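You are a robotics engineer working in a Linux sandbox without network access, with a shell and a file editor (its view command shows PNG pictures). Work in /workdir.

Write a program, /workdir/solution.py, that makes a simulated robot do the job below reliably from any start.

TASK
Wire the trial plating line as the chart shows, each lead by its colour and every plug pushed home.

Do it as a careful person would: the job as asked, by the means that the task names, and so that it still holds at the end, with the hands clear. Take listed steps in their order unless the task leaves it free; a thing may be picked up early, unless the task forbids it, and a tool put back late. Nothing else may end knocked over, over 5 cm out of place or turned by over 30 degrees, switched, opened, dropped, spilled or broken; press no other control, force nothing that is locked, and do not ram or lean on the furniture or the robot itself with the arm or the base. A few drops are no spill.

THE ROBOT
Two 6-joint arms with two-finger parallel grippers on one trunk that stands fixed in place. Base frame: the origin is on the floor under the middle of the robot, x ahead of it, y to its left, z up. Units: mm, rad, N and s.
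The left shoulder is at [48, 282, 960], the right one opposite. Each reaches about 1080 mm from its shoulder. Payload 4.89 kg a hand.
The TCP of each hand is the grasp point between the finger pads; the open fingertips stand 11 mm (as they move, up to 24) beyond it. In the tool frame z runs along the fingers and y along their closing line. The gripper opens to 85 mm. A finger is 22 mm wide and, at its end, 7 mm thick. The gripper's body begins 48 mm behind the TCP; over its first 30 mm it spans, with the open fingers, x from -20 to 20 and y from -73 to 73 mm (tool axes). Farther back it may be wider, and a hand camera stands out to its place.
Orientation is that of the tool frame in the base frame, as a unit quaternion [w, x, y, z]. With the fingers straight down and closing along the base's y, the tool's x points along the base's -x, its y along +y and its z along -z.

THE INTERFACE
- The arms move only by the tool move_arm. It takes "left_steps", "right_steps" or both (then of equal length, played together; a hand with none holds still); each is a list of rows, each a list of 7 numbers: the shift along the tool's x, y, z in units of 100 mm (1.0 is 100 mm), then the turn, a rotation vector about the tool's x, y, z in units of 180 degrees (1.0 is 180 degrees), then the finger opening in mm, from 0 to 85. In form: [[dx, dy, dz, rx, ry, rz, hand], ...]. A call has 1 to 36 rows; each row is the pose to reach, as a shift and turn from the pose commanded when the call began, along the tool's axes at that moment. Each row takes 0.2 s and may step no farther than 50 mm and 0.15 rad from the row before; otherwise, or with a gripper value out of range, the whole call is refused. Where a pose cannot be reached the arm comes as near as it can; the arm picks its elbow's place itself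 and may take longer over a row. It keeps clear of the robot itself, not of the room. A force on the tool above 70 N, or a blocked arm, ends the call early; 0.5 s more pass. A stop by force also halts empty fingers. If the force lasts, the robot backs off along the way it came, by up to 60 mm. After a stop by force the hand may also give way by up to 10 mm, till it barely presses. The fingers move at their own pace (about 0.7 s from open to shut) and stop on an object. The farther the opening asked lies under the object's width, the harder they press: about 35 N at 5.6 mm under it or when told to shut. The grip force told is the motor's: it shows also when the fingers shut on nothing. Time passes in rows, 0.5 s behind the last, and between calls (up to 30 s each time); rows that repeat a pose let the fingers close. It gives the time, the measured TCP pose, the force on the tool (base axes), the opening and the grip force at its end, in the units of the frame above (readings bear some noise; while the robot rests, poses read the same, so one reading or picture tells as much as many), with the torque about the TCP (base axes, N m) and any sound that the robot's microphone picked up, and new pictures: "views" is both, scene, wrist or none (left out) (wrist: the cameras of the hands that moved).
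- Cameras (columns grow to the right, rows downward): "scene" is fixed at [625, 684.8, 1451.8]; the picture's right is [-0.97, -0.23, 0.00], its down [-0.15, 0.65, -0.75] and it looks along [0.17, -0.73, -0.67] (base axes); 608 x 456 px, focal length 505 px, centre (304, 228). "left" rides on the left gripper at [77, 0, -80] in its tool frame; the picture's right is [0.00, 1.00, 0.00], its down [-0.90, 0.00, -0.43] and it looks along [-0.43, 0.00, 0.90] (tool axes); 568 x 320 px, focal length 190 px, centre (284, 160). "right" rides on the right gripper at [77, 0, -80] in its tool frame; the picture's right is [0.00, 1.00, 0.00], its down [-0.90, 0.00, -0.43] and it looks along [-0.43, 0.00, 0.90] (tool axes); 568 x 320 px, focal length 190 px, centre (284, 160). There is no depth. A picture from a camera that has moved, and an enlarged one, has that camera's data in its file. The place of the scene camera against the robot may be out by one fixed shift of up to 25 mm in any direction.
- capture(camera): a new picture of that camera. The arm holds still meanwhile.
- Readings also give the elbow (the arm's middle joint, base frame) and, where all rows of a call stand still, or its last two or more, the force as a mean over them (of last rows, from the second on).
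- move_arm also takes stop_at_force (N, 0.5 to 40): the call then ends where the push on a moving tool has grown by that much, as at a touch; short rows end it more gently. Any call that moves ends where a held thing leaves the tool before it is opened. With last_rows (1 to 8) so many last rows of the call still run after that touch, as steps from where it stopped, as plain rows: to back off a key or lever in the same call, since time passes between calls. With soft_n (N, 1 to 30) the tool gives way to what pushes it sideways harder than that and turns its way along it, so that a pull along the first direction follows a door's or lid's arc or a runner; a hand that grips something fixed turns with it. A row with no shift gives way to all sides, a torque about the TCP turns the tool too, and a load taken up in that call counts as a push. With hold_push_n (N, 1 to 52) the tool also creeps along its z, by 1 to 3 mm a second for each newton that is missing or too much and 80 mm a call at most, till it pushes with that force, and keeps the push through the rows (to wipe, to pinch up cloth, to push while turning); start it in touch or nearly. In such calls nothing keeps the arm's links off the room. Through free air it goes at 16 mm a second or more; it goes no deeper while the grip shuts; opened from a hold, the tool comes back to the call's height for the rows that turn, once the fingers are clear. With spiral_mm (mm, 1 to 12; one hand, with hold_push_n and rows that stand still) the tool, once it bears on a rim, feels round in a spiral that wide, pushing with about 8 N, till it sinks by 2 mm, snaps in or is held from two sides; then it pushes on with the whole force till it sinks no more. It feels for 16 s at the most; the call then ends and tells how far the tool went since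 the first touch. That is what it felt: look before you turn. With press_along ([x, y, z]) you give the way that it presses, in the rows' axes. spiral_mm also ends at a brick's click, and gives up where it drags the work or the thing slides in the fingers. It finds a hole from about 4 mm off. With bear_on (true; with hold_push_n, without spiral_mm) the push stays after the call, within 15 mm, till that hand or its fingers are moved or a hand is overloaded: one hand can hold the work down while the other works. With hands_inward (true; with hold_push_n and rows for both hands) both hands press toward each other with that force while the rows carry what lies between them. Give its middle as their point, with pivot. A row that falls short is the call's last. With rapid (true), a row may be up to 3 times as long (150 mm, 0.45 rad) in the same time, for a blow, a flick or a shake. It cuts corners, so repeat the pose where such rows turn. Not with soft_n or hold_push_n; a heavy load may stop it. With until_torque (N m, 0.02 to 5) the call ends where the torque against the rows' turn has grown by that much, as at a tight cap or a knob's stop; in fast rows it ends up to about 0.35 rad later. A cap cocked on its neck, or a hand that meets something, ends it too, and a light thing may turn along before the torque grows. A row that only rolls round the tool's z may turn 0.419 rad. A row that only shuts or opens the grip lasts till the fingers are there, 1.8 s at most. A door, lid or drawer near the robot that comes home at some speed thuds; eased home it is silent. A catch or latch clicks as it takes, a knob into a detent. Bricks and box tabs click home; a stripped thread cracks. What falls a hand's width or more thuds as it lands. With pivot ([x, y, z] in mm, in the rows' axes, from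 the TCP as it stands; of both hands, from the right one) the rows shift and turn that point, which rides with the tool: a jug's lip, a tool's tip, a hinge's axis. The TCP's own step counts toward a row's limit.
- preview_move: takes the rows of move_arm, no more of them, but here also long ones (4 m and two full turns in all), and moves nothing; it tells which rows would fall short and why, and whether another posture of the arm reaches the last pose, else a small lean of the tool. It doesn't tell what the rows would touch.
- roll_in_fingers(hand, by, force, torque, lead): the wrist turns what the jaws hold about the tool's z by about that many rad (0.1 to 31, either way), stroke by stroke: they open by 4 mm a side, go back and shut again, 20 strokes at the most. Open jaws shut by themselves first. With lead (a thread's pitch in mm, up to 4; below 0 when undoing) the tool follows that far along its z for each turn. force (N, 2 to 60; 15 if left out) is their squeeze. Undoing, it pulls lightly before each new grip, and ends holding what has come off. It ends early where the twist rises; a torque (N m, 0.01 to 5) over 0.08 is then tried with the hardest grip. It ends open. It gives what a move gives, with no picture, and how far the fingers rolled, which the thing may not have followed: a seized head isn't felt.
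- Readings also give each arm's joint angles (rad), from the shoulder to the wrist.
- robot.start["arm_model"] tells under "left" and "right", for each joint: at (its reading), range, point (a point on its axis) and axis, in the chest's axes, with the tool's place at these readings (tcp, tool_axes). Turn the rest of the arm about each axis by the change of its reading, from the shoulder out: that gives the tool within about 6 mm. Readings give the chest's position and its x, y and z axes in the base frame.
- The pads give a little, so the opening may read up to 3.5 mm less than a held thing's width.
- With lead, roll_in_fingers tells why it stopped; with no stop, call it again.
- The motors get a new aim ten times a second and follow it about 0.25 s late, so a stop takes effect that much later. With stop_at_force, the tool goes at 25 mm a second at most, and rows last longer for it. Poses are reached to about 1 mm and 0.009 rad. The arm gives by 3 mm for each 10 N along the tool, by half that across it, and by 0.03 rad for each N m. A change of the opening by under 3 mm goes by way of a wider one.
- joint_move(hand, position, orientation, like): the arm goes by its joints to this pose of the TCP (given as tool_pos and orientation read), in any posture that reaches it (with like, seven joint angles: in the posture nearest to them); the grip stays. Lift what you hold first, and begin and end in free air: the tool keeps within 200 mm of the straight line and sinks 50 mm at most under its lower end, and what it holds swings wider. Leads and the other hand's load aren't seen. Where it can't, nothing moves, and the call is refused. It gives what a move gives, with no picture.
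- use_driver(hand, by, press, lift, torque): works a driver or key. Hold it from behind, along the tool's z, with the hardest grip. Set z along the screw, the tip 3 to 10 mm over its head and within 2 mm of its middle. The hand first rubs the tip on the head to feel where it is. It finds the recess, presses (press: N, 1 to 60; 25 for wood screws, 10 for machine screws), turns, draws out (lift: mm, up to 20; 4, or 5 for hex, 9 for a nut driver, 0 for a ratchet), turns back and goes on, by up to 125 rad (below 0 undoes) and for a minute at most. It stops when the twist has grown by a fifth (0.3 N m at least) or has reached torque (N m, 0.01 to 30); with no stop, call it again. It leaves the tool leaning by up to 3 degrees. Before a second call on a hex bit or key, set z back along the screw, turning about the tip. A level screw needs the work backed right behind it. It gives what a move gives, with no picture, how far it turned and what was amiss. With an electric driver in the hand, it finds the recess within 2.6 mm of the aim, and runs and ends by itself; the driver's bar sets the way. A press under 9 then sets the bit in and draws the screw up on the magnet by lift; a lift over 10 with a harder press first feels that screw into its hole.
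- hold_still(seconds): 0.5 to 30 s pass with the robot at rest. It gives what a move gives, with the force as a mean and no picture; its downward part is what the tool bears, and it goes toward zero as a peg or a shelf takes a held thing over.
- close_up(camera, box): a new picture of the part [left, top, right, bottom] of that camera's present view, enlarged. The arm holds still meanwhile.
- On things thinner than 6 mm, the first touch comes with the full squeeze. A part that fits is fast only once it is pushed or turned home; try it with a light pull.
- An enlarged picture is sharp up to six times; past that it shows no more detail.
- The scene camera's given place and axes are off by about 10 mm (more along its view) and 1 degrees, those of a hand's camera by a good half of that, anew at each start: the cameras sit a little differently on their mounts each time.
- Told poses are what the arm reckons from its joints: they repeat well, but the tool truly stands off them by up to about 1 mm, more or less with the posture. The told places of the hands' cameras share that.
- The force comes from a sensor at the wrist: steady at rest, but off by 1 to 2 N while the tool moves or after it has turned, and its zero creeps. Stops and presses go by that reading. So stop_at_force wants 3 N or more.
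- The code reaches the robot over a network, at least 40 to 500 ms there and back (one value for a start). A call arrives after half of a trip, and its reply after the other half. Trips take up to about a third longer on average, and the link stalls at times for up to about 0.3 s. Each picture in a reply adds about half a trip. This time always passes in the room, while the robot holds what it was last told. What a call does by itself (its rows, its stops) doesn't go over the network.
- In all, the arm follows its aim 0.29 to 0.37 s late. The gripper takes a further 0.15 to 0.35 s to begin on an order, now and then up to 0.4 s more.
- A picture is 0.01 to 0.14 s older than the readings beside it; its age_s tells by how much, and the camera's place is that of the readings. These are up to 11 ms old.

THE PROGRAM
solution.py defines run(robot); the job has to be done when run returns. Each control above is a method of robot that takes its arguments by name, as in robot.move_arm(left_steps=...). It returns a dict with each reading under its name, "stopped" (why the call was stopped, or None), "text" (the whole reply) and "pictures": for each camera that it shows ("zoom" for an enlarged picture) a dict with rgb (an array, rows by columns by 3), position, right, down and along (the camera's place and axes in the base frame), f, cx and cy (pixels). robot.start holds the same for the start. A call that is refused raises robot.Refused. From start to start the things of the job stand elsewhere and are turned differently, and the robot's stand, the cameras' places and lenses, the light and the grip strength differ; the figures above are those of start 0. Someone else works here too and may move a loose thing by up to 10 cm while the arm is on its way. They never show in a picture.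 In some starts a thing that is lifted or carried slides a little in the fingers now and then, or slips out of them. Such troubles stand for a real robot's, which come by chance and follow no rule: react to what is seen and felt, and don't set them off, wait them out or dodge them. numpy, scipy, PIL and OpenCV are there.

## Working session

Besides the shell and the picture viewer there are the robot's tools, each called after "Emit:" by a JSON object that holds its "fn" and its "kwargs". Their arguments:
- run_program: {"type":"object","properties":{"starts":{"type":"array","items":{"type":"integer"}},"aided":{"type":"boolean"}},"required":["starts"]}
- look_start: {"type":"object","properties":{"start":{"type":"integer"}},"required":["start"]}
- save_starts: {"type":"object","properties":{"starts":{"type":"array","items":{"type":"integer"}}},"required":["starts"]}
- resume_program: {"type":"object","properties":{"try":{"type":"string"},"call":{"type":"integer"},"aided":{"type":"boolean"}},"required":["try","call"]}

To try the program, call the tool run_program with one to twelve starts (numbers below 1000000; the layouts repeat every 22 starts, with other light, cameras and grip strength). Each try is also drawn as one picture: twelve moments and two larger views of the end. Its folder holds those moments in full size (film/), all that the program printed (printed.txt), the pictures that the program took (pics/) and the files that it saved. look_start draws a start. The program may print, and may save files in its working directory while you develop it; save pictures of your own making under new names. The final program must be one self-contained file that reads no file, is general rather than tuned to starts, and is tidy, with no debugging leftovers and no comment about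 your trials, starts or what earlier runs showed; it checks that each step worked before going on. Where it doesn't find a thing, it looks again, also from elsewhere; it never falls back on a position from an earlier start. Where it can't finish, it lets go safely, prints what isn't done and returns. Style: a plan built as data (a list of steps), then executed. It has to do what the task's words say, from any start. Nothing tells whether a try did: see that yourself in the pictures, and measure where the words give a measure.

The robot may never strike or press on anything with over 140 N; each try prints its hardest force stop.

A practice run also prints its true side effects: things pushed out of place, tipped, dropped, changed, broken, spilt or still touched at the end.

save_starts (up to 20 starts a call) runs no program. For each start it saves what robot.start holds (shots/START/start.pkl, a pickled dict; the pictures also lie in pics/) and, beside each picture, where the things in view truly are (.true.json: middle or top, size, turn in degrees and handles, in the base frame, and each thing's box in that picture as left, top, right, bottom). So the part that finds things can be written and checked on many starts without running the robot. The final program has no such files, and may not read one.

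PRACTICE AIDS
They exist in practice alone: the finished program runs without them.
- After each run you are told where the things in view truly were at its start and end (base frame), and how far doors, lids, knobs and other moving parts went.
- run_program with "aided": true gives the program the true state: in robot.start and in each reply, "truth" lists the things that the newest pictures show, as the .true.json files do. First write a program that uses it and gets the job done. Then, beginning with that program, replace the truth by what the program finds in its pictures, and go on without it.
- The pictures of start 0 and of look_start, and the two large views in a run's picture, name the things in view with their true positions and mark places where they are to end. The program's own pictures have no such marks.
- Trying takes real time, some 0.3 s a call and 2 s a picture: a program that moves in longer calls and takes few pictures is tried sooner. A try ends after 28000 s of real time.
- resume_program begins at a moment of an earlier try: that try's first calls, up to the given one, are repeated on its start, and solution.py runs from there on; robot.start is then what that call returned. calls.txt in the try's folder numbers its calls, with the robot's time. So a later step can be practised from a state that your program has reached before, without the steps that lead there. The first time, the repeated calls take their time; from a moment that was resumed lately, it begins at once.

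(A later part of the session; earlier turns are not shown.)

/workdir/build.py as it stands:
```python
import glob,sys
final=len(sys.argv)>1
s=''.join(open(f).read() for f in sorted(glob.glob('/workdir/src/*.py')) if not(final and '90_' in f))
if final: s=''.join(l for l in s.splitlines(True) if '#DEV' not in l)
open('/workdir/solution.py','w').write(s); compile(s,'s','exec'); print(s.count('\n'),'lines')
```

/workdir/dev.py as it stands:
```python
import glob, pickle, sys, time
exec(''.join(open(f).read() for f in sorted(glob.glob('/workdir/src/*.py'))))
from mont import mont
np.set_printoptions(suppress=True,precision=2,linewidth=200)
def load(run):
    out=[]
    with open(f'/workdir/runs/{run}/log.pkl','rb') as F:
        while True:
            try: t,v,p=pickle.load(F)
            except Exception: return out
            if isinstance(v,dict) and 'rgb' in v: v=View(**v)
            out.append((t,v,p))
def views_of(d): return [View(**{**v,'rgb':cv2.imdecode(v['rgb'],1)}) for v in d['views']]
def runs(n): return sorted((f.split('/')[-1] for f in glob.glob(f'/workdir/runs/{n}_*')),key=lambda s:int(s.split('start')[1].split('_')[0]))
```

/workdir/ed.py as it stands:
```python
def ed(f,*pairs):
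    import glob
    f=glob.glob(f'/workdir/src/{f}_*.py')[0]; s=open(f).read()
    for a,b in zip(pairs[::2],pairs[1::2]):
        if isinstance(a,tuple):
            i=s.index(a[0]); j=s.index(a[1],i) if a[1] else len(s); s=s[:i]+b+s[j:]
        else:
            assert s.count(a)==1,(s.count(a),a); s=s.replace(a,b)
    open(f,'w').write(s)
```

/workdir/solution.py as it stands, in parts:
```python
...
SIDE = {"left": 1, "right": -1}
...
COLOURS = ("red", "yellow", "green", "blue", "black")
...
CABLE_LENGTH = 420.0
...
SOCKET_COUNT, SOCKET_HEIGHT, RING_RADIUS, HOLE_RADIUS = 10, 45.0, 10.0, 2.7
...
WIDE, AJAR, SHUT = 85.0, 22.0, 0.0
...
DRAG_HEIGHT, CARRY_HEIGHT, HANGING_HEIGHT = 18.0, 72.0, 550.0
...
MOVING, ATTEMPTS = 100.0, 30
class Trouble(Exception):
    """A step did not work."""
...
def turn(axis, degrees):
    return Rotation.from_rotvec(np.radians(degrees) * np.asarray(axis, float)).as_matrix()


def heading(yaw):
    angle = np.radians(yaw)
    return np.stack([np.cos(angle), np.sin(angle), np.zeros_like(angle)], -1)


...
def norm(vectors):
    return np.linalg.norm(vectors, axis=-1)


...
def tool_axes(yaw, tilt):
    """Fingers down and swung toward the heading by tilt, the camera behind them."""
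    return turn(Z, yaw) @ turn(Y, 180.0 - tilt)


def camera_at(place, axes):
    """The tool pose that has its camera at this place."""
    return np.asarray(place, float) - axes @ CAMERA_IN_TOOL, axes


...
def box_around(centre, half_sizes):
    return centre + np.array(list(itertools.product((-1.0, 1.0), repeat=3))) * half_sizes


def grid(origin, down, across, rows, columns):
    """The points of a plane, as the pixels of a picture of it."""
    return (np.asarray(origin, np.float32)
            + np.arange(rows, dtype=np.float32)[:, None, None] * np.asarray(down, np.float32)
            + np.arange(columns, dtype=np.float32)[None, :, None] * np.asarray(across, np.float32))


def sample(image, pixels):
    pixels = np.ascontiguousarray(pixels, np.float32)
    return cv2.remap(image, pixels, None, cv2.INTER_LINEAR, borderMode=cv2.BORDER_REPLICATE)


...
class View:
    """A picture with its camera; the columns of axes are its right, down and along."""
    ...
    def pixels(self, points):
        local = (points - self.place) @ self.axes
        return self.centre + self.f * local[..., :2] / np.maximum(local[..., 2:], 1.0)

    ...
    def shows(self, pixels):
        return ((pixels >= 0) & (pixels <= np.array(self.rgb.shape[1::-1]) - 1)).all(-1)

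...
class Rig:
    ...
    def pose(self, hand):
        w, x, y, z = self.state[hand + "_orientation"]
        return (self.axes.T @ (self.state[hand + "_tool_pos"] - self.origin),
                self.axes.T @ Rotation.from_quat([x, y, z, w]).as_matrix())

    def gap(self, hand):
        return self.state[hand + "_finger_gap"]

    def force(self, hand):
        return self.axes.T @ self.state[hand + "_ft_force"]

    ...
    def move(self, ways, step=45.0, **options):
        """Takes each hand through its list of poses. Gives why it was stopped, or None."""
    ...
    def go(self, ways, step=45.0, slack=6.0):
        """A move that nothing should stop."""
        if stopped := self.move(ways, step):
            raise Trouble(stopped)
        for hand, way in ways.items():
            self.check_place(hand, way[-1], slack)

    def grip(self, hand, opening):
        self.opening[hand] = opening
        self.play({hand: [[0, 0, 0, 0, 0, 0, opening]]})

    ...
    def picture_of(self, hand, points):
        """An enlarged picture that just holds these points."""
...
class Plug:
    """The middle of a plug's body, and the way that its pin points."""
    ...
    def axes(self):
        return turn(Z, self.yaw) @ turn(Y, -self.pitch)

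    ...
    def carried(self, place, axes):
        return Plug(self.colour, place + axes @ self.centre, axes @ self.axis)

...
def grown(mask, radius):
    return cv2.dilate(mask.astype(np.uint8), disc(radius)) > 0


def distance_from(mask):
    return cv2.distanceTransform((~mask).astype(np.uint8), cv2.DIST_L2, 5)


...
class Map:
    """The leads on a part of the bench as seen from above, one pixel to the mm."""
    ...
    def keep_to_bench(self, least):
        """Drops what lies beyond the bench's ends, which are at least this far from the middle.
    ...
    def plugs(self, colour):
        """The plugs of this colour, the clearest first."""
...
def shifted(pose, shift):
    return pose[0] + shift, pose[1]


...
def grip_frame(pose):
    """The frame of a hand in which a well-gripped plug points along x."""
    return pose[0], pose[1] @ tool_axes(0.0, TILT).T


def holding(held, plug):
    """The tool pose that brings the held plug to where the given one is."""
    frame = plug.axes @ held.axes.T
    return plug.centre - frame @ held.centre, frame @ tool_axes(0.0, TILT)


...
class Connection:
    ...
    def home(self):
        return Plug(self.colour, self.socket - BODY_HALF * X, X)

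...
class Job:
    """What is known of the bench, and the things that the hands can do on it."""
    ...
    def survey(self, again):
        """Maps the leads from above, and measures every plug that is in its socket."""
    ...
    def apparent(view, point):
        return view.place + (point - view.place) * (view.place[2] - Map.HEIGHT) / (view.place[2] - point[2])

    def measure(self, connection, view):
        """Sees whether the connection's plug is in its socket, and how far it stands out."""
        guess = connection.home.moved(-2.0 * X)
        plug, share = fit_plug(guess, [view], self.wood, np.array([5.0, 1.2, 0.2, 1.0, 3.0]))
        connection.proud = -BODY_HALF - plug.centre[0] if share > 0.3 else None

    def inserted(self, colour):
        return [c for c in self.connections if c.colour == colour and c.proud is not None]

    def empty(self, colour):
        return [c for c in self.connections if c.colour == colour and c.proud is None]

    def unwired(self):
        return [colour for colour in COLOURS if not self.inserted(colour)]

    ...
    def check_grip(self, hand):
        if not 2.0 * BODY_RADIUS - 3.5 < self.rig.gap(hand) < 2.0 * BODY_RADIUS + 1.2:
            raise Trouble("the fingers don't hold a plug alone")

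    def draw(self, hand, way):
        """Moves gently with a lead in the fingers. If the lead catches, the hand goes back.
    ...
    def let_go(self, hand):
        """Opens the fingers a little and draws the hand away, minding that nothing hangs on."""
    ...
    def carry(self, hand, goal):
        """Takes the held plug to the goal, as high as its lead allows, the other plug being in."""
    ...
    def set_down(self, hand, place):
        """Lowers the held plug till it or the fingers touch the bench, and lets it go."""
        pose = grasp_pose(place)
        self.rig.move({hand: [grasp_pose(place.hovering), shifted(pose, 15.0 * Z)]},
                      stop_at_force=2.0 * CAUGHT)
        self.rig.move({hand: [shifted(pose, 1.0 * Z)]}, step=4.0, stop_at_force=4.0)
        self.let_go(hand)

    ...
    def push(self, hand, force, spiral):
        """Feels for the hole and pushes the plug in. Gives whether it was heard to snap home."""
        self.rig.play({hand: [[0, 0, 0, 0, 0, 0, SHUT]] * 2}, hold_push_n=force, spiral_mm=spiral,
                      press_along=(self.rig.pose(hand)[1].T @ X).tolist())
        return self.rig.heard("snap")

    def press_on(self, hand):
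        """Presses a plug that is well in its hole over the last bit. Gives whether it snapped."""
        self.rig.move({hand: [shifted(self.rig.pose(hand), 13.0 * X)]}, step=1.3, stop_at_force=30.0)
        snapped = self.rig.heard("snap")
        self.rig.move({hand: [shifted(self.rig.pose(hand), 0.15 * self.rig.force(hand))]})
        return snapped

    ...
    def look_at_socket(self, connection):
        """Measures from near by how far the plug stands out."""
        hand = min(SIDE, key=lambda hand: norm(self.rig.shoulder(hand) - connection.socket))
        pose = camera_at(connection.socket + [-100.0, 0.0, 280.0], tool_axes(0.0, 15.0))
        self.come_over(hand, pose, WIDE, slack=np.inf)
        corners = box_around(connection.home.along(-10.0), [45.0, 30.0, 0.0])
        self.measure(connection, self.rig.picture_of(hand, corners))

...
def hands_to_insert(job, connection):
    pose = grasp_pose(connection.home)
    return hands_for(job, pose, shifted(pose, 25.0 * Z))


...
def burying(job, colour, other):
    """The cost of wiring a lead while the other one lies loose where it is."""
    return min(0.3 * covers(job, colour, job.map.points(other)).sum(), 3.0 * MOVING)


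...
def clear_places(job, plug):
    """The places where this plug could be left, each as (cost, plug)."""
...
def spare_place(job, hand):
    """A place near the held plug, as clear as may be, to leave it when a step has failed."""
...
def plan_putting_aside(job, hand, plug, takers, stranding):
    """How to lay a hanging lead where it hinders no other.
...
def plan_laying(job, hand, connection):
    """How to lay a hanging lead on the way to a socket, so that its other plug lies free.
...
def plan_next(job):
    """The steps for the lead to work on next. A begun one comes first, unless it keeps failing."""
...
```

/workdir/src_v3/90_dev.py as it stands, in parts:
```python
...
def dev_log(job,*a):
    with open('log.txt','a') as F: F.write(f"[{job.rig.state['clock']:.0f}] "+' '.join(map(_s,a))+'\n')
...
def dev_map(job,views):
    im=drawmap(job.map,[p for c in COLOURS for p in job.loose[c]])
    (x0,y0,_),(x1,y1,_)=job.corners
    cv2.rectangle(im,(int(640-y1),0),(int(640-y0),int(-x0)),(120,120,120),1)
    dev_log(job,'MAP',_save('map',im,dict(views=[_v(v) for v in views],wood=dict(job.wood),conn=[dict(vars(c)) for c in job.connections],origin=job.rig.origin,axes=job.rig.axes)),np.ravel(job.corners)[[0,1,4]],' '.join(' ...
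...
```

```bash
cd /workdir && export OPENBLAS_NUM_THREADS=1 && python3 - <<'E'
from ed import ed
ed(10,('"""Wire the trial','import itertools'),'''"""Wire the trial plating line as its chart shows.

The hand cameras are calibrated, the row of sockets is found and the chart is read. Then the bench
is mapped from above, a list of steps for the next plug is planned from the map and executed, and
so on till all plugs are seen home. A lead is lifted by one plug till it hangs free, and laid out
on the way to its first socket; a lead that would be wired over others is put aside till its turn.
Each plug is measured in the fingers, pushed till it snaps home, and measured again in its socket.

Lengths are in mm, angles in degrees. Once the sockets are found, places are in the bench frame:
x points into the instruments' fronts (0 on them), y to the left, z up from the bench top.
A pose is a place and a matrix whose columns are the tool's axes.
"""
''',
'SOCKET_COUNT, SOCKET_HEIGHT, RING_RADIUS, HOLE_RADIUS = 10, 45.0, 10.0, 2.7','SOCKET_COUNT, SOCKET_HEIGHT, RING_RADIUS = 10, 45.0, 10.0',
'# The sockets.','# The sockets, and the instruments that they sit in.')
ed(20,'''        view = View(hand, np.asarray(shot["rgb"], np.uint8), self.axes.T @ place, self.axes.T @ axes,
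                    shot["f"], np.array([shot["cx"], shot["cy"]]) - 0.5)''','''        view = View(hand, np.asarray(shot["rgb"], np.uint8), self.axes.T @ place,
                    self.axes.T @ axes, shot["f"], np.array([shot["cx"], shot["cy"]]) - 0.5)''')
ed(40,'''        self.masks = {name: np.zeros(shape, bool) for name in (*COLOURS, "sheen", "wood", "front", "end")}''',
'''        self.masks = {name: np.zeros(shape, bool)
                      for name in (*COLOURS, "sheen", "wood", "front", "end")}''',
'''        spots = self.plane[grown(distance_from(~own) > 3.0, 5) & (distance_from(~(own | others)) > 4.2)
                           & (cv2.blur(np.float32(self.wood), (61, 61)) > 0.2)]''',
'''        thick = grown(distance_from(~own) > 3.0, 5) & (distance_from(~(own | others)) > 4.2)
        spots = self.plane[thick & (cv2.blur(np.float32(self.wood), (61, 61)) > 0.2)]''',
'along a plug and on along its cable, as far as that can be followed.','along a plug and its cable, as far as that can be followed.',
'''    def at(self, layer, points):''','''    def apparent(self, view, point):
        """Where a point above the bench shows in the map, when seen from this view."""
        ray = point - view.place
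        return view.place + ray * (self.HEIGHT - view.place[2]) / ray[2]

    def at(self, layer, points):''')
ed(60,('    def survey','    def measure'),'''    def survey(self, again):
        """Maps the leads from above, and measures every plug that is in its socket."""
        rig, views = self.rig, []
        rig.opening.update(left=WIDE, right=WIDE)
        for along in np.array([140.0, -140.0]) + (0.0, 45.0, -45.0)[again % 3]:
            stands = {hand: along + 280.0 * side for hand, side in SIDE.items()}
            rig.go({hand: [camera_at([-230.0, y, 430.0], tool_axes(0.0, -5.0))]
                    for hand, y in stands.items()}, slack=np.inf)
            views += [rig.picture_of(hand, box_around([x, y, 0.0], [115.0, 150.0, 0.0]))
                      for hand, y in stands.items() for x in (-95.0, -285.0)]
        back_views = views[::2]
        patch = grid([-200.0, -100.0, 0.0], 5.0 * X, 5.0 * Y, 30, 40)
        for hand in SIDE:
            self.wood[hand] = np.median([sample(view.rgb, view.pixels(patch + view.place * Y))
                                         for view in back_views if view.hand == hand], (0, 1, 2))
        self.map = Map(views, self.wood, np.array([-390.0, -640.0]), np.array([0.0, 640.0]))
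        self.corners = self.map.keep_to_bench(self.sockets[0, 1] + 100.0)
        for connection in self.connections:
            if connection.proud is not None:
                nearest = min(back_views, key=lambda view: norm(view.place - connection.socket))
                self.measure(connection, nearest)
                if not connection.done:
                    self.look_at_socket(connection)
        self.loose = {colour: self.loose_plugs(colour, back_views) for colour in COLOURS}
        dev_map(self, views)#DEV

    def loose_plugs(self, colour, views):
        """This lead's plugs in the map, but for those that are in their sockets."""
        seated = [self.map.apparent(view, c.home.centre) for c in self.inserted(colour)
                  for view in views if abs(view.place[1] - c.socket[1]) < 170.0]
        return [plug for plug in self.map.plugs(colour)
                if all(norm(plug.centre - at) > 14.0 for at in seated)][:len(self.empty(colour))]

''',
('    def carry','    def lift_lead'),'''    def carry(self, hand, goal):
        """Takes the held plug to the goal, as high as its lead allows, the other plug being in."""
        here, way = self.held.carried(*grip_frame(self.rig.pose(hand))), []
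        anchor, = self.inserted(here.colour)
        for share in (0.25, 0.75):
            spot = here.centre + share * (goal.centre - here.centre)
            spot[0] = min(spot[0], -100.0)
            slack = CABLE_LENGTH - 50.0 - norm((spot - anchor.socket)[:2])
            spot[2] = CARRY_HEIGHT + np.clip(0.7 * slack, 0.0, 60.0)
            way.append(Plug(here.colour, spot, heading(here.yaw + share * (goal.yaw - here.yaw))))
        self.draw(hand, [holding(self.held, plug) for plug in (*way, goal)])
        self.check_grip(hand)

''',
('    def press_on','    def plug_in'),'''    def press_on(self, hand):
        """Presses a plug that is well in its hole over the last bit, and eases off."""
        rig = self.rig
        rig.move({hand: [shifted(rig.pose(hand), 13.0 * X)]}, step=1.3, stop_at_force=30.0)
        dev_log(self, ' press_on', bool(self.rig.state['stopped']), self.rig.state.get('heard'), self.rig.force(hand))#DEV
        rig.move({hand: [shifted(rig.pose(hand), 0.15 * rig.force(hand))]})

''',
'''    def push(self, hand, force, spiral):''','''    def push(self, hand, spiral):''','hold_push_n=force','hold_push_n=22.0','self.push(hand, 22.0, spiral)','self.push(hand, spiral)')
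ed(70,'''    choices = [(cost + 0.4 * norm((place.centre - plug.centre)[:2]) + 0.5 * abs(place.yaw - plug.yaw),
                place) for cost, place in clear_places(job, plug)]''','''    choices = [(cost + 0.4 * norm((place.centre - plug.centre)[:2])
                + 0.5 * abs(place.yaw - plug.yaw), place)
               for cost, place in clear_places(job, plug)]''',
('def ways_with_hanging_lead','def ways_to_take'),'''def ways_with_hanging_lead(job, hand, plug):
    """The ways to put a lead's first plug in or, if that won't do yet, to put the lead aside."""
    colour, ways, takers = plug.colour, [], []
    buried = sum(burying(job, colour, other) for other in job.unwired() if other != colour)
    for connection in job.empty(colour):
        hands = hands_to_insert(job, connection)
        takers += hands
        if hand in hands and (laying := plan_laying(job, hand, connection)):
            cost, way = laying
            ways.append((buried + cost, [Step(job.lay_lead, (hand, way)),
                                         Step(job.plug_in, (hand, connection)),
                                         Step(job.inspect, (connection,))]))
    blocked = buried > 0.7 * MOVING
    if blocked or not ways:
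        if aside := plan_putting_aside(job, hand, plug, takers, (0.7 if blocked else 9.0) * MOVING):
            cost, way, place = aside
            ways.append((MOVING * (1.0 + 0.5 * job.attempts[colour]) + 0.2 * cost,
                         [Step(job.lay_lead, (hand, way)), Step(job.set_down, (hand, place))]))
    return ways


''',
'''        yield MOVING + handover[0], [Step(job.carry, (hand, handover[1].hovering)),
                                     Step(job.set_down, (hand, handover[1]))]''','''        cost, place = handover
        yield MOVING + cost, [Step(job.carry, (hand, place.hovering)),
                              Step(job.set_down, (hand, place))]''',
'''                + sum(under[lead, other] for other in later) + (0.98 * cost(*later) if later else 0))''',
'''                + sum(under[lead, other] for other in later)
                + (0.98 * cost(*later) if later else 0.0))''',
'''class Step:
''','''class Step:
    """One entry of a plan. Its action raises Trouble if it did not work."""
''',
('def make_safe',None),'''def make_safe(job):
    """Sets down whatever is held and lifts the hands clear of the bench."""
    for hand in SIDE:
        try:
            shut = job.rig.opening[hand] == SHUT
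            if shut:
                job.rig.grip(hand, SHUT)
            if shut and job.held and job.rig.gap(hand) > 1.5:
                job.set_down(hand, spare_place(job, hand))
            elif shut or (job.connections and job.rig.pose(hand)[0][2] < 125.0):
                job.let_go(hand)
        except (Trouble, job.rig.robot.Refused) as trouble:
            print(f"The {hand} hand is hindered: {trouble}")


def execute(job, steps):
    """Runs the steps till one fails. Gives whether all of them worked."""
    for step in steps:
        try:
            dev_log(job, step.action.__name__, *[a for a in step.arguments if a is not job and not callable(a)])#DEV
            step.action(*step.arguments)
        except (Trouble, job.rig.robot.Refused, *UNREADABLE) as trouble:
            print(f"{step.action.__name__}: {str(trouble).split(';')[0]}")
            dev_log(job, 'TROUBLE', trouble, '' if isinstance(trouble, Trouble) else __import__('traceback').format_exc())#DEV
            make_safe(job)
            return False
    return True


def look(job, action):
    """Runs a step that looks for something, again from elsewhere if need be."""
    if not any(execute(job, [Step(action, (again,))]) for again in range(4)):
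        raise Trouble("no standpoint shows what is needed")


def wire(job):
    """Surveys the bench, plans the next steps and runs them, till all plugs are seen home."""
    idle, worked = 0, True
    while idle < 4:
        idle += 1
        if not execute(job, [Step(job.survey, (idle - worked,))]):
            continue
        if all(connection.done for connection in job.connections):
            return
        if steps := plan_next(job):
            _, thing, *_ = steps[0].arguments
            job.attempts[thing.colour] += 1
            if isinstance(thing, Plug):
                job.tried.append(thing)
            idle, worked = 0, execute(job, steps)


def run(robot):
    job = Job(robot)
    plan = [Step(look, (job, job.look_around)),
            Step(look, (job, job.locate_sockets)),
            Step(look, (job, job.study_chart)),
            Step(wire, (job,)),
            Step(job.park)]
    try:
        execute(job, plan)
    except Stuck as reason:
        print(f"Stopped: {reason}")
    missing = [str(connection) for connection in job.connections if not connection.done]
    if not job.connections:
        print("Not done: nothing is wired, as the sockets or the chart were not found.")
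    elif missing:
        print("Not done: " + "; ".join(missing))
    else:
        print("All ten plugs are home.")
''')
ed(10,'''    """Going on would do harm."""
''','''    """Going on would do harm."""


# What the libraries raise when a picture holds nothing to work on.
UNREADABLE = (ValueError, IndexError, cv2.error)
''')
E
python3 build.py final && awk 'length>100{print FILENAME":"FNR": "length": "$0}' solution.py; grep -n -B3 "^# -----" solution.py | grep -v "^--" | cut -c1-60 | head -40; tail -c 100 solution.py | od -c | tail -3; (python3 sim.py 0 1 2 3 4 5 6 7 & python3 sim.py 8 9 10 11 12 13 14 & python3 sim.py 15 16 17 18 19 20 21; wait) 2>&1 | sort -n
```

```text
1601 lines
74-UNREADABLE = (ValueError, IndexError, cv2.error)
75-
76-
77:# -------------------------------------------------------
169-                       axes=self.axes @ turn(mount[3:], 
170-
171-
172:# ------------------------------------------------------
281-        return self.picture(hand, np.round([*corner, *(c
282-
283-
284:# ------------------------------------------------------
429-    return best
430-
431-
432:# ------------------------------------------------------
711-        changes = a + 0.6 * (b - c) + 0.02 * chance.norm
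712-    return plug, agreement(plug, best[:1])[0]
713-
714:# ------------------------------------------------------
806-    return chains
807-
808-
809:# ------------------------------------------------------
1176-            raise Trouble("the plug isn't home")
1177-
1178-
1179:# -----------------------------------------------------
1529-    return best[1]
1530-
1531-
1532:# -----------------------------------------------------
0000120   n       p   l   u   g   s       a   r   e       h   o   m   e
0000140   .   "   )  \n
0000144
0 Yl> Rr> Kr10 Kr6 Br7 Bl4 Gl> Rr5 Rl2 Yl3 Yl1 Gr8 Gr9 OK 5/16s
1 Gl> Kl> Yl1 Yl3 Rl2 Rl5 Br7 Bl4 Gl> Gr8 Gr9 Kr10 Kr6 OK 5/18s
2 Gl> Kl> Yl1 Yl3 Rr5 Rl2 Br7 Bl4 Kl6 Kr10 Gl> Gr8 Gr9 OK 4/16s
3 Gl> Kl> Yl1 Yl3 Rl2 Rl5 Br7 Bl4 Kl6 Kr10 Gl> Gr8 Gr9 OK 4/16s
4 Gl> Kl> Yl1 Yl3 Rl2 Rl5 Br7 Bl4 Kl6 Kr10 Gr8 Gr9 OK 3/11s
5 Rr> Gl> Gr9 Gr8 Kl> Yl1 Yl3 Rr5 Rl2 Br7 Bl4 Kr10 Kr6 OK 5/20s
6 Br> Gl> Gr8 Gr9 Kr10 Kr6 Yl1 Yl3 Rl2 Rl5 Br7 Bl4 OK 3/13s
7 Kr> Gl> Yl3 Yl1 Rl2 Rl5 Br7 Bl4 Gr9 Gr8 Kr10 Kr6 OK 4/14s
8 Kl> Gl> Yl3 Yl1 Rl2 Rl5 Br7 Bl4 Gl> Gr8 Gr9 Kl6 Kr10 OK 3/17s
9 Gl> Kl> Yl1 Yl3 Rl2 Rl5 Br7 Bl4 Kl6 Kr10 Gl> Gr8 Gr9 OK 5/20s
10 Rr> Yr> Kr10 Kr6 Gl> Rr5 Rl2 Yl3 Yl1 Br7 Bl4 Gr8 Gr9 OK 5/19s
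11 Br> Gl> Gr8 Gr9 Kr6 Kr10 Yl1 Yl3 Rl2 Rl5 Br7 Bl4 OK 4/14s
12 Rr> Yl> Br7 Bl4 Kl6 Kr10 Gr8 Gr9 Rr5 Rl2 Yl3 Yl1 OK 5/14s
13 Gl> Kl> Yl1 Yl3 Rl2 Rl5 Br7 Bl4 Kl6 Kr10 Gr8 Gr9 OK 3/13s
14 Br> Rr> Gl> Gr9 Gr8 Yl> Kr10 Kr6 Rr5 Rl2 Yl3 Yl1 Br7 Bl4 OK 5/18s
15 Gl> Yl3 Yl1 Kl> Rl2 Rl5 Br7 Bl4 Kl6 Kr10 Gl> Gr8 Gr9 OK 4/17s
16 Br> Gr8 Gr9 Kr6 Kr10 Yl1 Yl3 Rl2 Rl5 Br7 Bl4 OK 4/11s
17 Gl> Y~ Y~ Yl3 Yl1 Kl> Rr5 Rl2 Br7 Bl4 Kl6 Kr10 Gl> Gr8 Gr9 OK 4/17s
18 Gl> Kl> Yl1 Yl3 Rl2 Rl5 Br7 Bl4 Kl6 Kr10 Gr8 Gr9 OK 5/13s
19 Kl> Gl> Yl1 Yl3 Rl2 Rl5 Br7 Bl4 Gr8 Gr9 Kl6 Kr10 OK 5/14s
20 Gl> Kr> Yl1 Yl3 Br7 Bl4 Rl2 Rl5 Gl> Gr8 Gr9 Kr10 Kr6 OK 5/17s
21 Br> Kr6 Kr10 Gl> Yl1 Yl3 Rl2 Rr5 Gr8 Gr9 Br7 Bl4 OK 3/13s
```

```bash
cd /workdir && echo >> src/40_leads.py && python3 build.py && ls runs/012_start8/pics | sed -n 55,70p | tr '\n' ' '
```

```text
1690 lines
037_zoom.json 037_zoom.png 038_zoom.json 038_zoom.png 040_zoom.json 040_zoom.png 041_zoom.json 041_zoom.png 044_zoom.json 044_zoom.png 045_zoom.json 045_zoom.png 048_zoom.json 048_zoom.png 050_zoom.json 050_zoom.png 
```

Emit:
{"fn": "run_program", "kwargs": {"starts": [110,111,112,113,114,116,117,122,123,127,130]}}

```text
start 110: the program ran to its end; ended at 1348 s after 731 calls; force stops 0; side effects: none; picture: runs/015_start110/film.png
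truly, at the start (base frame, mm): red lead middle [669.0, -86.0, 743.0]; red plug middle [803.0, -49.0, 746.0], turned -100.0 degrees; red plug middle [782.0, -167.0, 746.0], turned -100.0 degrees; yellow lead middle [680.0, 81.0, 744.0]; yellow plug middle [821.0, 110.0, 746.0], turned -97.0 degrees; yellow plug middle [784.0, -4.0, 746.0], turned -107.0 degrees; blue lead middle [592.0, -386.0, 738.0]; blue plug middle [704.0, -305.0, 746.0], turned -80.0 degrees; blue plug middle [726.0, -421.0, 746.0], turned -80.0 degrees; green lead middle [743.0, 277.0, 743.0]; green plug middle [858.0, 355.0, 746.0], turned -81.0 degrees; green plug middle [876.0, 236.0, 746.0], turned -81.0 degrees; black lead middle [692.0, 133.0, 743.0]; black plug middle [824.0, 178.0, 746.0], turned -97.0 degrees; black plug middle [810.0, 59.0, 746.0], turned -97.0 degrees
truly, at the end (base frame, mm): red lead middle [789.0, 138.0, 769.0]; red plug middle [893.0, -5.0, 785.0], turned 90.0 degrees; red plug middle [893.0, 277.0, 785.0], turned 90.0 degrees; yellow lead middle [772.0, 251.0, 764.0]; yellow plug middle [893.0, 183.0, 785.0], turned 90.0 degrees; yellow plug middle [893.0, 333.0, 785.0], turned 90.0 degrees; blue lead middle [797.0, -34.0, 770.0]; blue plug middle [893.0, -192.0, 785.0], turned -90.0 degrees; blue plug middle [893.0, 117.0, 785.0], turned 90.0 degrees; green lead middle [770.0, -303.0, 762.0]; green plug middle [893.0, -258.0, 785.0], turned -90.0 degrees; green plug middle [893.0, -357.0, 785.0], turned -90.0 degrees; black lead middle [814.0, -249.0, 762.0]; black plug middle [893.0, -75.0, 785.0], turned -90.0 degrees; black plug middle [893.0, -423.0, 785.0], turned -90.0 degrees
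truly, parts that move: top parts cabinet drawer slides from 0 (shut) to 365 (open) mm: 0 at the start, 0 to 0 on the way, 0 at the end
The chart, from left to right: yellow, red, yellow, blue, red, black, blue, green, green, black
draw_cable: the fingers don't hold one cable
pick_up: the yellow plug isn't where it was seen
pick_up: the yellow plug isn't where it was seen
pick_up: the yellow plug isn't where it was seen
draw_cable: the fingers don't hold one cable
draw_cable: the red cable doesn't lie free where it was seen
draw_cable: the fingers don't hold one cable
draw_cable: the lead is caught
pick_up: the yellow plug isn't where it was seen
pick_up: the yellow plug isn't where it was seen
pick_up: the yellow plug isn't where it was seen
pick_up: the yellow plug isn't where it was seen
All ten plugs are home.

start 111: the program ran to its end; ended at 1024 s after 451 calls; force stops 0; side effects: none; picture: runs/015_start111/film.png
truly, at the start (base frame, mm): red lead middle [674.0, -127.0, 743.0]; red plug middle [800.0, -67.0, 746.0], turned -90.0 degrees; red plug middle [800.0, -187.0, 746.0], turned -90.0 degrees; yellow lead middle [614.0, 38.0, 741.0]; yellow plug middle [714.0, 135.0, 747.0], turned -71.0 degrees; yellow plug middle [751.0, 22.0, 746.0], turned -72.0 degrees; blue lead middle [729.0, -436.0, 743.0]; blue plug middle [838.0, -350.0, 746.0], turned -77.0 degrees; blue plug middle [864.0, -467.0, 746.0], turned -77.0 degrees; green lead middle [671.0, 256.0, 743.0]; green plug middle [757.0, 365.0, 746.0], turned -64.0 degrees; green plug middle [810.0, 257.0, 746.0], turned -64.0 degrees; black lead middle [705.0, 93.0, 743.0]; black plug middle [820.0, 170.0, 746.0], turned -82.0 degrees; black plug middle [837.0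, 51.0, 746.0], turned -82.0 degrees
truly, at the end (base frame, mm): red lead middle [789.0, 139.0, 764.0]; red plug middle [893.0, 277.0, 785.0], turned -90.0 degrees; red plug middle [893.0, -5.0, 785.0], turned -90.0 degrees; yellow lead middle [772.0, 260.0, 761.0]; yellow plug middle [893.0, 333.0, 785.0], turned -90.0 degrees; yellow plug middle [893.0, 183.0, 785.0], turned -90.0 degrees; blue lead middle [797.0, -34.0, 771.0]; blue plug middle [893.0, -192.0, 785.0], turned -90.0 degrees; blue plug middle [893.0, 117.0, 785.0], turned 90.0 degrees; green lead middle [771.0, -300.0, 762.0]; green plug middle [893.0, -258.0, 785.0], turned -90.0 degrees; green plug middle [893.0, -357.0, 785.0], turned -90.0 degrees; black lead middle [810.0, -249.0, 777.0]; black plug middle [893.0, -423.0, 785.0], turned 88.0 degrees; black plug middle [893.0, -75.0, 785.0], turned -90.0 degrees
truly, parts that move: top parts cabinet drawer slides from 0 (shut) to 365 (open) mm: 0 at the start, 0 to 0 on the way, 0 at the end
The chart, from left to right: yellow, red, yellow, blue, red, black, blue, green, green, black
All ten plugs are home.

start 112: the program ran to its end; ended at 1122 s after 504 calls; force stops 0; side effects: none; picture: runs/015_start112/film.png
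truly, at the start (base frame, mm): red lead middle [733.0, -178.0, 743.0]; red plug middle [877.0, -144.0, 746.0], turned -111.0 degrees; red plug middle [834.0, -255.0, 746.0], turned -111.0 degrees; yellow lead middle [676.0, -65.0, 743.0]; yellow plug middle [800.0, -2.0, 746.0], turned -89.0 degrees; yellow plug middle [802.0, -122.0, 746.0], turned -89.0 degrees; blue lead middle [662.0, -411.0, 743.0]; blue plug middle [763.0, -315.0, 746.0], turned -72.0 degrees; blue plug middle [800.0, -429.0, 746.0], turned -72.0 degrees; green lead middle [654.0, 326.0, 743.0]; green plug middle [790.0, 358.0, 746.0], turned -102.0 degrees; green plug middle [764.0, 241.0, 746.0], turned -102.0 degrees; black lead middle [717.0, 92.0, 743.0]; black plug middle [816.0, 189.0, 746.0], turned -71.0 degrees; black plug middle [855.0, 75.0, 746.0], turned -71.0 degrees
truly, at the end (base frame, mm): red lead middle [791.0, 126.0, 764.0]; red plug middle [893.0, 277.0, 785.0], turned -90.0 degrees; red plug middle [893.0, -5.0, 785.0], turned -90.0 degrees; yellow lead middle [772.0, 261.0, 761.0]; yellow plug middle [893.0, 333.0, 785.0], turned -90.0 degrees; yellow plug middle [893.0, 183.0, 785.0], turned -90.0 degrees; blue lead middle [797.0, -34.0, 771.0]; blue plug middle [893.0, -192.0, 785.0], turned -90.0 degrees; blue plug middle [893.0, 117.0, 785.0], turned 90.0 degrees; green lead middle [770.0, -302.0, 765.0]; green plug middle [893.0, -357.0, 785.0], turned 90.0 degrees; green plug middle [893.0, -258.0, 785.0], turned 90.0 degrees; black lead middle [811.0, -250.0, 784.0]; black plug middle [893.0, -75.0, 785.0], turned 90.0 degrees; black plug middle [893.0, -423.0, 785.0], turned -90.0 degrees
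truly, parts that move: top parts cabinet drawer slides from 0 (shut) to 365 (open) mm: 0 at the start, 0 to 0 on the way, 0 at the end
The chart, from left to right: yellow, red, yellow, blue, red, black, blue, green, green, black
draw_cable: something lies under the fingers
draw_cable: something lies under the fingers
All ten plugs are home.

start 113: the program ran to its end; ended at 1119 s after 437 calls; force stops 0; side effects: none; picture: runs/015_start113/film.png
truly, at the start (base frame, mm): red lead middle [755.0, -100.0, 743.0]; red plug middle [873.0, -26.0, 746.0], turned -83.0 degrees; red plug middle [886.0, -145.0, 746.0], turned -83.0 degrees; yellow lead middle [695.0, -21.0, 744.0]; yellow plug middle [828.0, 19.0, 746.0], turned -99.0 degrees; yellow plug middle [810.0, -99.0, 746.0], turned -99.0 degrees; blue lead middle [649.0, -203.0, 743.0]; blue plug middle [784.0, -236.0, 746.0], turned -129.0 degrees; blue plug middle [708.0, -329.0, 746.0], turned -129.0 degrees; green lead middle [700.0, 300.0, 743.0]; green plug middle [831.0, 345.0, 746.0], turned -97.0 degrees; green plug middle [817.0, 226.0, 746.0], turned -97.0 degrees; black lead middle [717.0, 128.0, 743.0]; black plug middle [848.0, 176.0, 746.0], turned -95.0 degrees; black plug middle [837.0, 56.0, 746.0], turned -95.0 degrees
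truly, at the end (base frame, mm): red lead middle [790.0, 138.0, 761.0]; red plug middle [893.0, 277.0, 785.0], turned -90.0 degrees; red plug middle [893.0, -5.0, 785.0], turned -90.0 degrees; yellow lead middle [772.0, 254.0, 773.0]; yellow plug middle [893.0, 183.0, 785.0], turned 90.0 degrees; yellow plug middle [893.0, 333.0, 785.0], turned -90.0 degrees; blue lead middle [798.0, -39.0, 762.0]; blue plug middle [893.0, 117.0, 785.0], turned -90.0 degrees; blue plug middle [893.0, -192.0, 785.0], turned -90.0 degrees; green lead middle [770.0, -303.0, 762.0]; green plug middle [893.0, -258.0, 785.0], turned -90.0 degrees; green plug middle [893.0, -357.0, 785.0], turned -90.0 degrees; black lead middle [811.0, -249.0, 780.0]; black plug middle [893.0, -75.0, 785.0], turned 90.0 degrees; black plug middle [893.0, -423.0, 785.0], turned -90.0 degrees
truly, parts that move: top parts cabinet drawer slides from 0 (shut) to 365 (open) mm: 0 at the start, 0 to 0 on the way, 0 at the end
The chart, from left to right: yellow, red, yellow, blue, red, black, blue, green, green, black
All ten plugs are home.

start 114: the program ran to its end; ended at 887 s after 405 calls; force stops 0; side effects: none; picture: runs/015_start114/film.png
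truly, at the start (base frame, mm): red lead middle [604.0, -226.0, 740.0]; red plug middle [715.0, -144.0, 746.0], turned -79.0 degrees; red plug middle [738.0, -260.0, 746.0], turned -79.0 degrees; yellow lead middle [700.0, 7.0, 744.0]; yellow plug middle [790.0, 114.0, 746.0], turned -62.0 degrees; yellow plug middle [839.0, 5.0, 746.0], turned -66.0 degrees; blue lead middle [716.0, -376.0, 743.0]; blue plug middle [829.0, -295.0, 746.0], turned -80.0 degrees; blue plug middle [851.0, -413.0, 746.0], turned -80.0 degrees; green lead middle [718.0, 321.0, 743.0]; green plug middle [830.0, 403.0, 746.0], turned -79.0 degrees; green plug middle [852.0, 285.0, 746.0], turned -79.0 degrees; black lead middle [769.0, 59.0, 743.0]; black plug middle [846.0, 166.0, 746.0], turned -65.0 degrees; black plug middle [915.0, 66.0, 746.0], turned -64.0 degrees
truly, at the end (base frame, mm): red lead middle [789.0, 138.0, 765.0]; red plug middle [893.0, 277.0, 785.0], turned -90.0 degrees; red plug middle [893.0, -5.0, 785.0], turned -90.0 degrees; yellow lead middle [772.0, 251.0, 762.0]; yellow plug middle [893.0, 333.0, 785.0], turned -90.0 degrees; yellow plug middle [893.0, 183.0, 785.0], turned -90.0 degrees; blue lead middle [798.0, -34.0, 768.0]; blue plug middle [893.0, -192.0, 785.0], turned -91.0 degrees; blue plug middle [893.0, 117.0, 785.0], turned 90.0 degrees; green lead middle [771.0, -300.0, 778.0]; green plug middle [893.0, -258.0, 785.0], turned 90.0 degrees; green plug middle [893.0, -357.0, 785.0], turned -89.0 degrees; black lead middle [812.0, -250.0, 774.0]; black plug middle [893.0, -423.0, 785.0], turned 90.0 degrees; black plug middle [893.0, -75.0, 785.0], turned -90.0 degrees
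truly, parts that move: top parts cabinet drawer slides from 0 (shut) to 365 (open) mm: 0 at the start, 0 to 0 on the way, 0 at the end
The chart, from left to right: yellow, red, yellow, blue, red, black, blue, green, green, black
All ten plugs are home.

start 116: the program ran to its end; ended at 995 s after 429 calls; force stops 0; side effects: none; picture: runs/015_start116/film.png
truly, at the start (base frame, mm): red lead middle [607.0, -70.0, 740.0]; red plug middle [744.0, -89.0, 746.0], turned -123.0 degrees; red plug middle [678.0, -189.0, 747.0], turned -123.0 degrees; yellow lead middle [663.0, 134.0, 743.0]; yellow plug middle [796.0, 161.0, 746.0], turned -104.0 degrees; yellow plug middle [773.0, 45.0, 746.0], turned -101.0 degrees; blue lead middle [706.0, -173.0, 743.0]; blue plug middle [845.0, -183.0, 746.0], turned -120.0 degrees; blue plug middle [785.0, -288.0, 746.0], turned -120.0 degrees; green lead middle [710.0, 455.0, 743.0]; green plug middle [847.0, 429.0, 746.0], turned -127.0 degrees; green plug middle [775.0, 332.0, 746.0], turned -127.0 degrees; black lead middle [726.0, 137.0, 744.0]; black plug middle [841.0, 205.0, 746.0], turned -91.0 degrees; black plug middle [860.0, 87.0, 746.0], turned -82.0 degrees
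truly, at the end (base frame, mm): red lead middle [790.0, 188.0, 762.0]; red plug middle [893.0, 327.0, 785.0], turned -90.0 degrees; red plug middle [893.0, 45.0, 785.0], turned -90.0 degrees; yellow lead middle [772.0, 310.0, 761.0]; yellow plug middle [893.0, 383.0, 785.0], turned -90.0 degrees; yellow plug middle [893.0, 233.0, 785.0], turned -90.0 degrees; blue lead middle [798.0, 11.0, 762.0]; blue plug middle [893.0, 167.0, 785.0], turned -90.0 degrees; blue plug middle [893.0, -142.0, 785.0], turned -90.0 degrees; green lead middle [771.0, -253.0, 763.0]; green plug middle [893.0, -307.0, 785.0], turned 90.0 degrees; green plug middle [893.0, -208.0, 785.0], turned 90.0 degrees; black lead middle [809.0, -201.0, 779.0]; black plug middle [893.0, -373.0, 785.0], turned 90.0 degrees; black plug middle [893.0, -25.0, 785.0], turned 90.0 degrees
truly, parts that move: top parts cabinet drawer slides from 0 (shut) to 365 (open) mm: 0 at the start, 0 to 0 on the way, 0 at the end
The chart, from left to right: yellow, red, yellow, blue, red, black, blue, green, green, black
All ten plugs are home.

start 117: the program ran to its end; ended at 98 s after 66 calls; force stops 0; side effects: none; picture: runs/015_start117/film.png
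truly, at the start (base frame, mm): red lead middle [645.0, -244.0, 744.0]; red plug middle [702.0, -129.0, 746.0], turned -58.0 degrees; red plug middle [792.0, -212.0, 747.0], turned -55.0 degrees; yellow lead middle [711.0, -89.0, 743.0]; yellow plug middle [831.0, -17.0, 746.0], turned -85.0 degrees; yellow plug middle [842.0, -136.0, 746.0], turned -85.0 degrees; blue lead middle [656.0, -269.0, 743.0]; blue plug middle [794.0, -268.0, 747.0], turned -117.0 degrees; blue plug middle [745.0, -376.0, 746.0], turned -115.0 degrees; green lead middle [670.0, 178.0, 743.0]; green plug middle [808.0, 195.0, 746.0], turned -109.0 degrees; green plug middle [769.0, 81.0, 747.0], turned -109.0 degrees; black lead middle [730.0, 45.0, 743.0]; black plug middle [830.0, 142.0, 746.0], turned -71.0 degrees; black plug middle [868.0, 28.0, 746.0], turned -71.0 degrees
truly, at the end (base frame, mm): red lead middle [645.0, -244.0, 744.0]; yellow lead middle [711.0, -89.0, 743.0]; yellow plug middle [831.0, -17.0, 746.0], turned -85.0 degrees; blue plug middle [794.0, -268.0, 747.0], turned -117.0 degrees; blue plug middle [745.0, -376.0, 746.0], turned -115.0 degrees; green lead middle [670.0, 178.0, 743.0]; green plug middle [808.0, 195.0, 746.0], turned -109.0 degrees; green plug middle [769.0, 81.0, 747.0], turned -109.0 degrees; black lead middle [730.0, 45.0, 743.0]; black plug middle [830.0, 142.0, 746.0], turned -71.0 degrees; black plug middle [868.0, 28.0, 746.0], turned -71.0 degrees
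truly, parts that move: top parts cabinet drawer slides from 0 (shut) to 365 (open) mm: 0 at the start, 0 to 0 on the way, 0 at the end
locate_sockets: 6 sockets are seen, not 10
locate_sockets: 6 sockets are seen, not 10
locate_sockets: 8 sockets are seen, not 10
locate_sockets: 7 sockets are seen, not 10
look: no standpoint shows what is needed
Not done: nothing is wired, as the sockets or the chart were not found.

start 122: the program ran to its end; ended at 924 s after 404 calls; force stops 0; side effects: none; picture: runs/015_start122/film.png
truly, at the start (base frame, mm): red lead middle [678.0, -93.0, 744.0]; red plug middle [815.0, -27.0, 746.0], turned -84.0 degrees; red plug middle [791.0, -148.0, 746.0], turned -85.0 degrees; yellow lead middle [665.0, -86.0, 743.0]; yellow plug middle [746.0, 27.0, 746.0], turned -61.0 degrees; yellow plug middle [804.0, -77.0, 746.0], turned -61.0 degrees; blue lead middle [716.0, -262.0, 743.0]; blue plug middle [844.0, -206.0, 746.0], turned -92.0 degrees; blue plug middle [840.0, -326.0, 746.0], turned -92.0 degrees; green lead middle [630.0, 161.0, 742.0]; green plug middle [729.0, 259.0, 747.0], turned -71.0 degrees; green plug middle [768.0, 146.0, 746.0], turned -71.0 degrees; black lead middle [723.0, 234.0, 743.0]; black plug middle [855.0, 280.0, 746.0], turned -96.0 degrees; black plug middle [841.0, 160.0, 746.0], turned -96.0 degrees
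truly, at the end (base frame, mm): red lead middle [791.0, 133.0, 763.0]; red plug middle [893.0, -5.0, 785.0], turned 90.0 degrees; red plug middle [893.0, 277.0, 785.0], turned -90.0 degrees; yellow lead middle [772.0, 260.0, 762.0]; yellow plug middle [893.0, 333.0, 785.0], turned -90.0 degrees; yellow plug middle [893.0, 183.0, 785.0], turned -90.0 degrees; blue lead middle [798.0, -38.0, 762.0]; blue plug middle [893.0, 117.0, 785.0], turned -90.0 degrees; blue plug middle [893.0, -192.0, 785.0], turned -90.0 degrees; green lead middle [770.0, -299.0, 776.0]; green plug middle [893.0, -258.0, 785.0], turned 90.0 degrees; green plug middle [893.0, -357.0, 785.0], turned -90.0 degrees; black lead middle [813.0, -249.0, 789.0]; black plug middle [893.0, -423.0, 785.0], turned 90.0 degrees; black plug middle [893.0, -75.0, 785.0], turned -90.0 degrees
truly, parts that move: top parts cabinet drawer slides from 0 (shut) to 365 (open) mm: 0 at the start, 0 to 0 on the way, 0 at the end
The chart, from left to right: yellow, red, yellow, blue, red, black, blue, green, green, black
All ten plugs are home.

start 123: the program ran to its end; ended at 1019 s after 408 calls; force stops 0; side effects: none; picture: runs/015_start123/film.png
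truly, at the start (base frame, mm): red lead middle [684.0, -218.0, 743.0]; red plug middle [798.0, -139.0, 746.0], turned -81.0 degrees; red plug middle [817.0, -257.0, 746.0], turned -81.0 degrees; yellow lead middle [655.0, -13.0, 743.0]; yellow plug middle [745.0, 94.0, 746.0], turned -66.0 degrees; yellow plug middle [794.0, -16.0, 746.0], turned -66.0 degrees; blue lead middle [700.0, -456.0, 743.0]; blue plug middle [803.0, -363.0, 746.0], turned -74.0 degrees; blue plug middle [837.0, -478.0, 746.0], turned -74.0 degrees; green lead middle [774.0, 414.0, 743.0]; green plug middle [912.0, 406.0, 746.0], turned -119.0 degrees; green plug middle [854.0, 301.0, 746.0], turned -119.0 degrees; black lead middle [740.0, 195.0, 743.0]; black plug middle [879.0, 205.0, 746.0], turned -112.0 degrees; black plug middle [836.0, 94.0, 746.0], turned -111.0 degrees
truly, at the end (base frame, mm): red lead middle [789.0, 138.0, 763.0]; red plug middle [893.0, 277.0, 785.0], turned -90.0 degrees; red plug middle [893.0, -5.0, 785.0], turned -90.0 degrees; yellow lead middle [772.0, 261.0, 761.0]; yellow plug middle [893.0, 333.0, 785.0], turned -90.0 degrees; yellow plug middle [893.0, 183.0, 785.0], turned -90.0 degrees; blue lead middle [797.0, -34.0, 770.0]; blue plug middle [893.0, -192.0, 785.0], turned -90.0 degrees; blue plug middle [893.0, 117.0, 785.0], turned 90.0 degrees; green lead middle [770.0, -301.0, 776.0]; green plug middle [893.0, -258.0, 785.0], turned 90.0 degrees; green plug middle [893.0, -357.0, 785.0], turned -90.0 degrees; black lead middle [813.0, -249.0, 788.0]; black plug middle [893.0, -423.0, 785.0], turned 90.0 degrees; black plug middle [893.0, -75.0, 785.0], turned -90.0 degrees
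truly, parts that move: top parts cabinet drawer slides from 0 (shut) to 365 (open) mm: 0 at the start, 0 to 0 on the way, 0 at the end
The chart, from left to right: yellow, red, yellow, blue, red, black, blue, green, green, black
All ten plugs are home.

start 127: the program ran to its end; ended at 975 s after 436 calls; force stops 0; side effects: none; picture: runs/015_start127/film.png
truly, at the start (base frame, mm): red lead middle [718.0, -173.0, 743.0]; red plug middle [853.0, -139.0, 746.0], turned -101.0 degrees; red plug middle [830.0, -257.0, 746.0], turned -101.0 degrees; yellow lead middle [632.0, 8.0, 742.0]; yellow plug middle [737.0, 100.0, 746.0], turned -74.0 degrees; yellow plug middle [769.0, -15.0, 746.0], turned -74.0 degrees; blue lead middle [635.0, -453.0, 742.0]; blue plug middle [710.0, -336.0, 746.0], turned -58.0 degrees; blue plug middle [773.0, -438.0, 746.0], turned -58.0 degrees; green lead middle [735.0, 321.0, 743.0]; green plug middle [856.0, 390.0, 746.0], turned -86.0 degrees; green plug middle [864.0, 270.0, 746.0], turned -86.0 degrees; black lead middle [724.0, 40.0, 745.0]; black plug middle [851.0, 98.0, 746.0], turned -94.0 degrees; black plug middle [842.0, -22.0, 746.0], turned -94.0 degrees
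truly, at the end (base frame, mm): red lead middle [790.0, 135.0, 762.0]; red plug middle [893.0, 277.0, 785.0], turned -90.0 degrees; red plug middle [893.0, -5.0, 785.0], turned -90.0 degrees; yellow lead middle [772.0, 254.0, 772.0]; yellow plug middle [893.0, 183.0, 785.0], turned 90.0 degrees; yellow plug middle [893.0, 333.0, 785.0], turned -90.0 degrees; blue lead middle [797.0, -34.0, 771.0]; blue plug middle [893.0, -192.0, 785.0], turned -90.0 degrees; blue plug middle [893.0, 117.0, 785.0], turned 90.0 degrees; green lead middle [770.0, -303.0, 762.0]; green plug middle [893.0, -258.0, 785.0], turned -90.0 degrees; green plug middle [893.0, -357.0, 785.0], turned -90.0 degrees; black lead middle [811.0, -252.0, 777.0]; black plug middle [893.0, -75.0, 785.0], turned 90.0 degrees; black plug middle [893.0, -423.0, 785.0], turned -90.0 degrees
truly, parts that move: top parts cabinet drawer slides from 0 (shut) to 365 (open) mm: 0 at the start, 0 to 0 on the way, 0 at the end
The chart, from left to right: yellow, red, yellow, blue, red, black, blue, green, green, black
All ten plugs are home.

start 130: the program ran to its end; ended at 1133 s after 429 calls; force stops 0; side effects: none; picture: runs/015_start130/film.png
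truly, at the start (base frame, mm): red lead middle [596.0, -271.0, 738.0]; red plug middle [705.0, -186.0, 746.0], turned -78.0 degrees; red plug middle [731.0, -302.0, 747.0], turned -78.0 degrees; yellow lead middle [704.0, 12.0, 743.0]; yellow plug middle [826.0, 78.0, 746.0], turned -87.0 degrees; yellow plug middle [832.0, -42.0, 746.0], turned -87.0 degrees; blue lead middle [702.0, -340.0, 743.0]; blue plug middle [841.0, -350.0, 746.0], turned -120.0 degrees; blue plug middle [781.0, -455.0, 746.0], turned -120.0 degrees; green lead middle [674.0, 258.0, 743.0]; green plug middle [807.0, 299.0, 746.0], turned -98.0 degrees; green plug middle [790.0, 181.0, 746.0], turned -98.0 degrees; black lead middle [699.0, 42.0, 744.0]; black plug middle [801.0, 135.0, 746.0], turned -73.0 degrees; black plug middle [839.0, 20.0, 746.0], turned -75.0 degrees
truly, at the end (base frame, mm): red lead middle [790.0, 89.0, 763.0]; red plug middle [893.0, 227.0, 785.0], turned -90.0 degrees; red plug middle [893.0, -55.0, 785.0], turned -90.0 degrees; yellow lead middle [772.0, 210.0, 761.0]; yellow plug middle [893.0, 283.0, 785.0], turned -90.0 degrees; yellow plug middle [893.0, 133.0, 785.0], turned -90.0 degrees; blue lead middle [798.0, -85.0, 762.0]; blue plug middle [893.0, 67.0, 785.0], turned -90.0 degrees; blue plug middle [893.0, -242.0, 785.0], turned -90.0 degrees; green lead middle [774.0, -351.0, 779.0]; green plug middle [893.0, -308.0, 785.0], turned -90.0 degrees; green plug middle [893.0, -407.0, 785.0], turned 90.0 degrees; black lead middle [809.0, -301.0, 784.0]; black plug middle [893.0, -125.0, 785.0], turned -90.0 degrees; black plug middle [893.0, -473.0, 785.0], turned -90.0 degrees
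truly, parts that move: top parts cabinet drawer slides from 0 (shut) to 365 (open) mm: 0 at the start, 0 to 0 on the way, 0 at the end
The chart, from left to right: yellow, red, yellow, blue, red, black, blue, green, green, black
All ten plugs are home.
```

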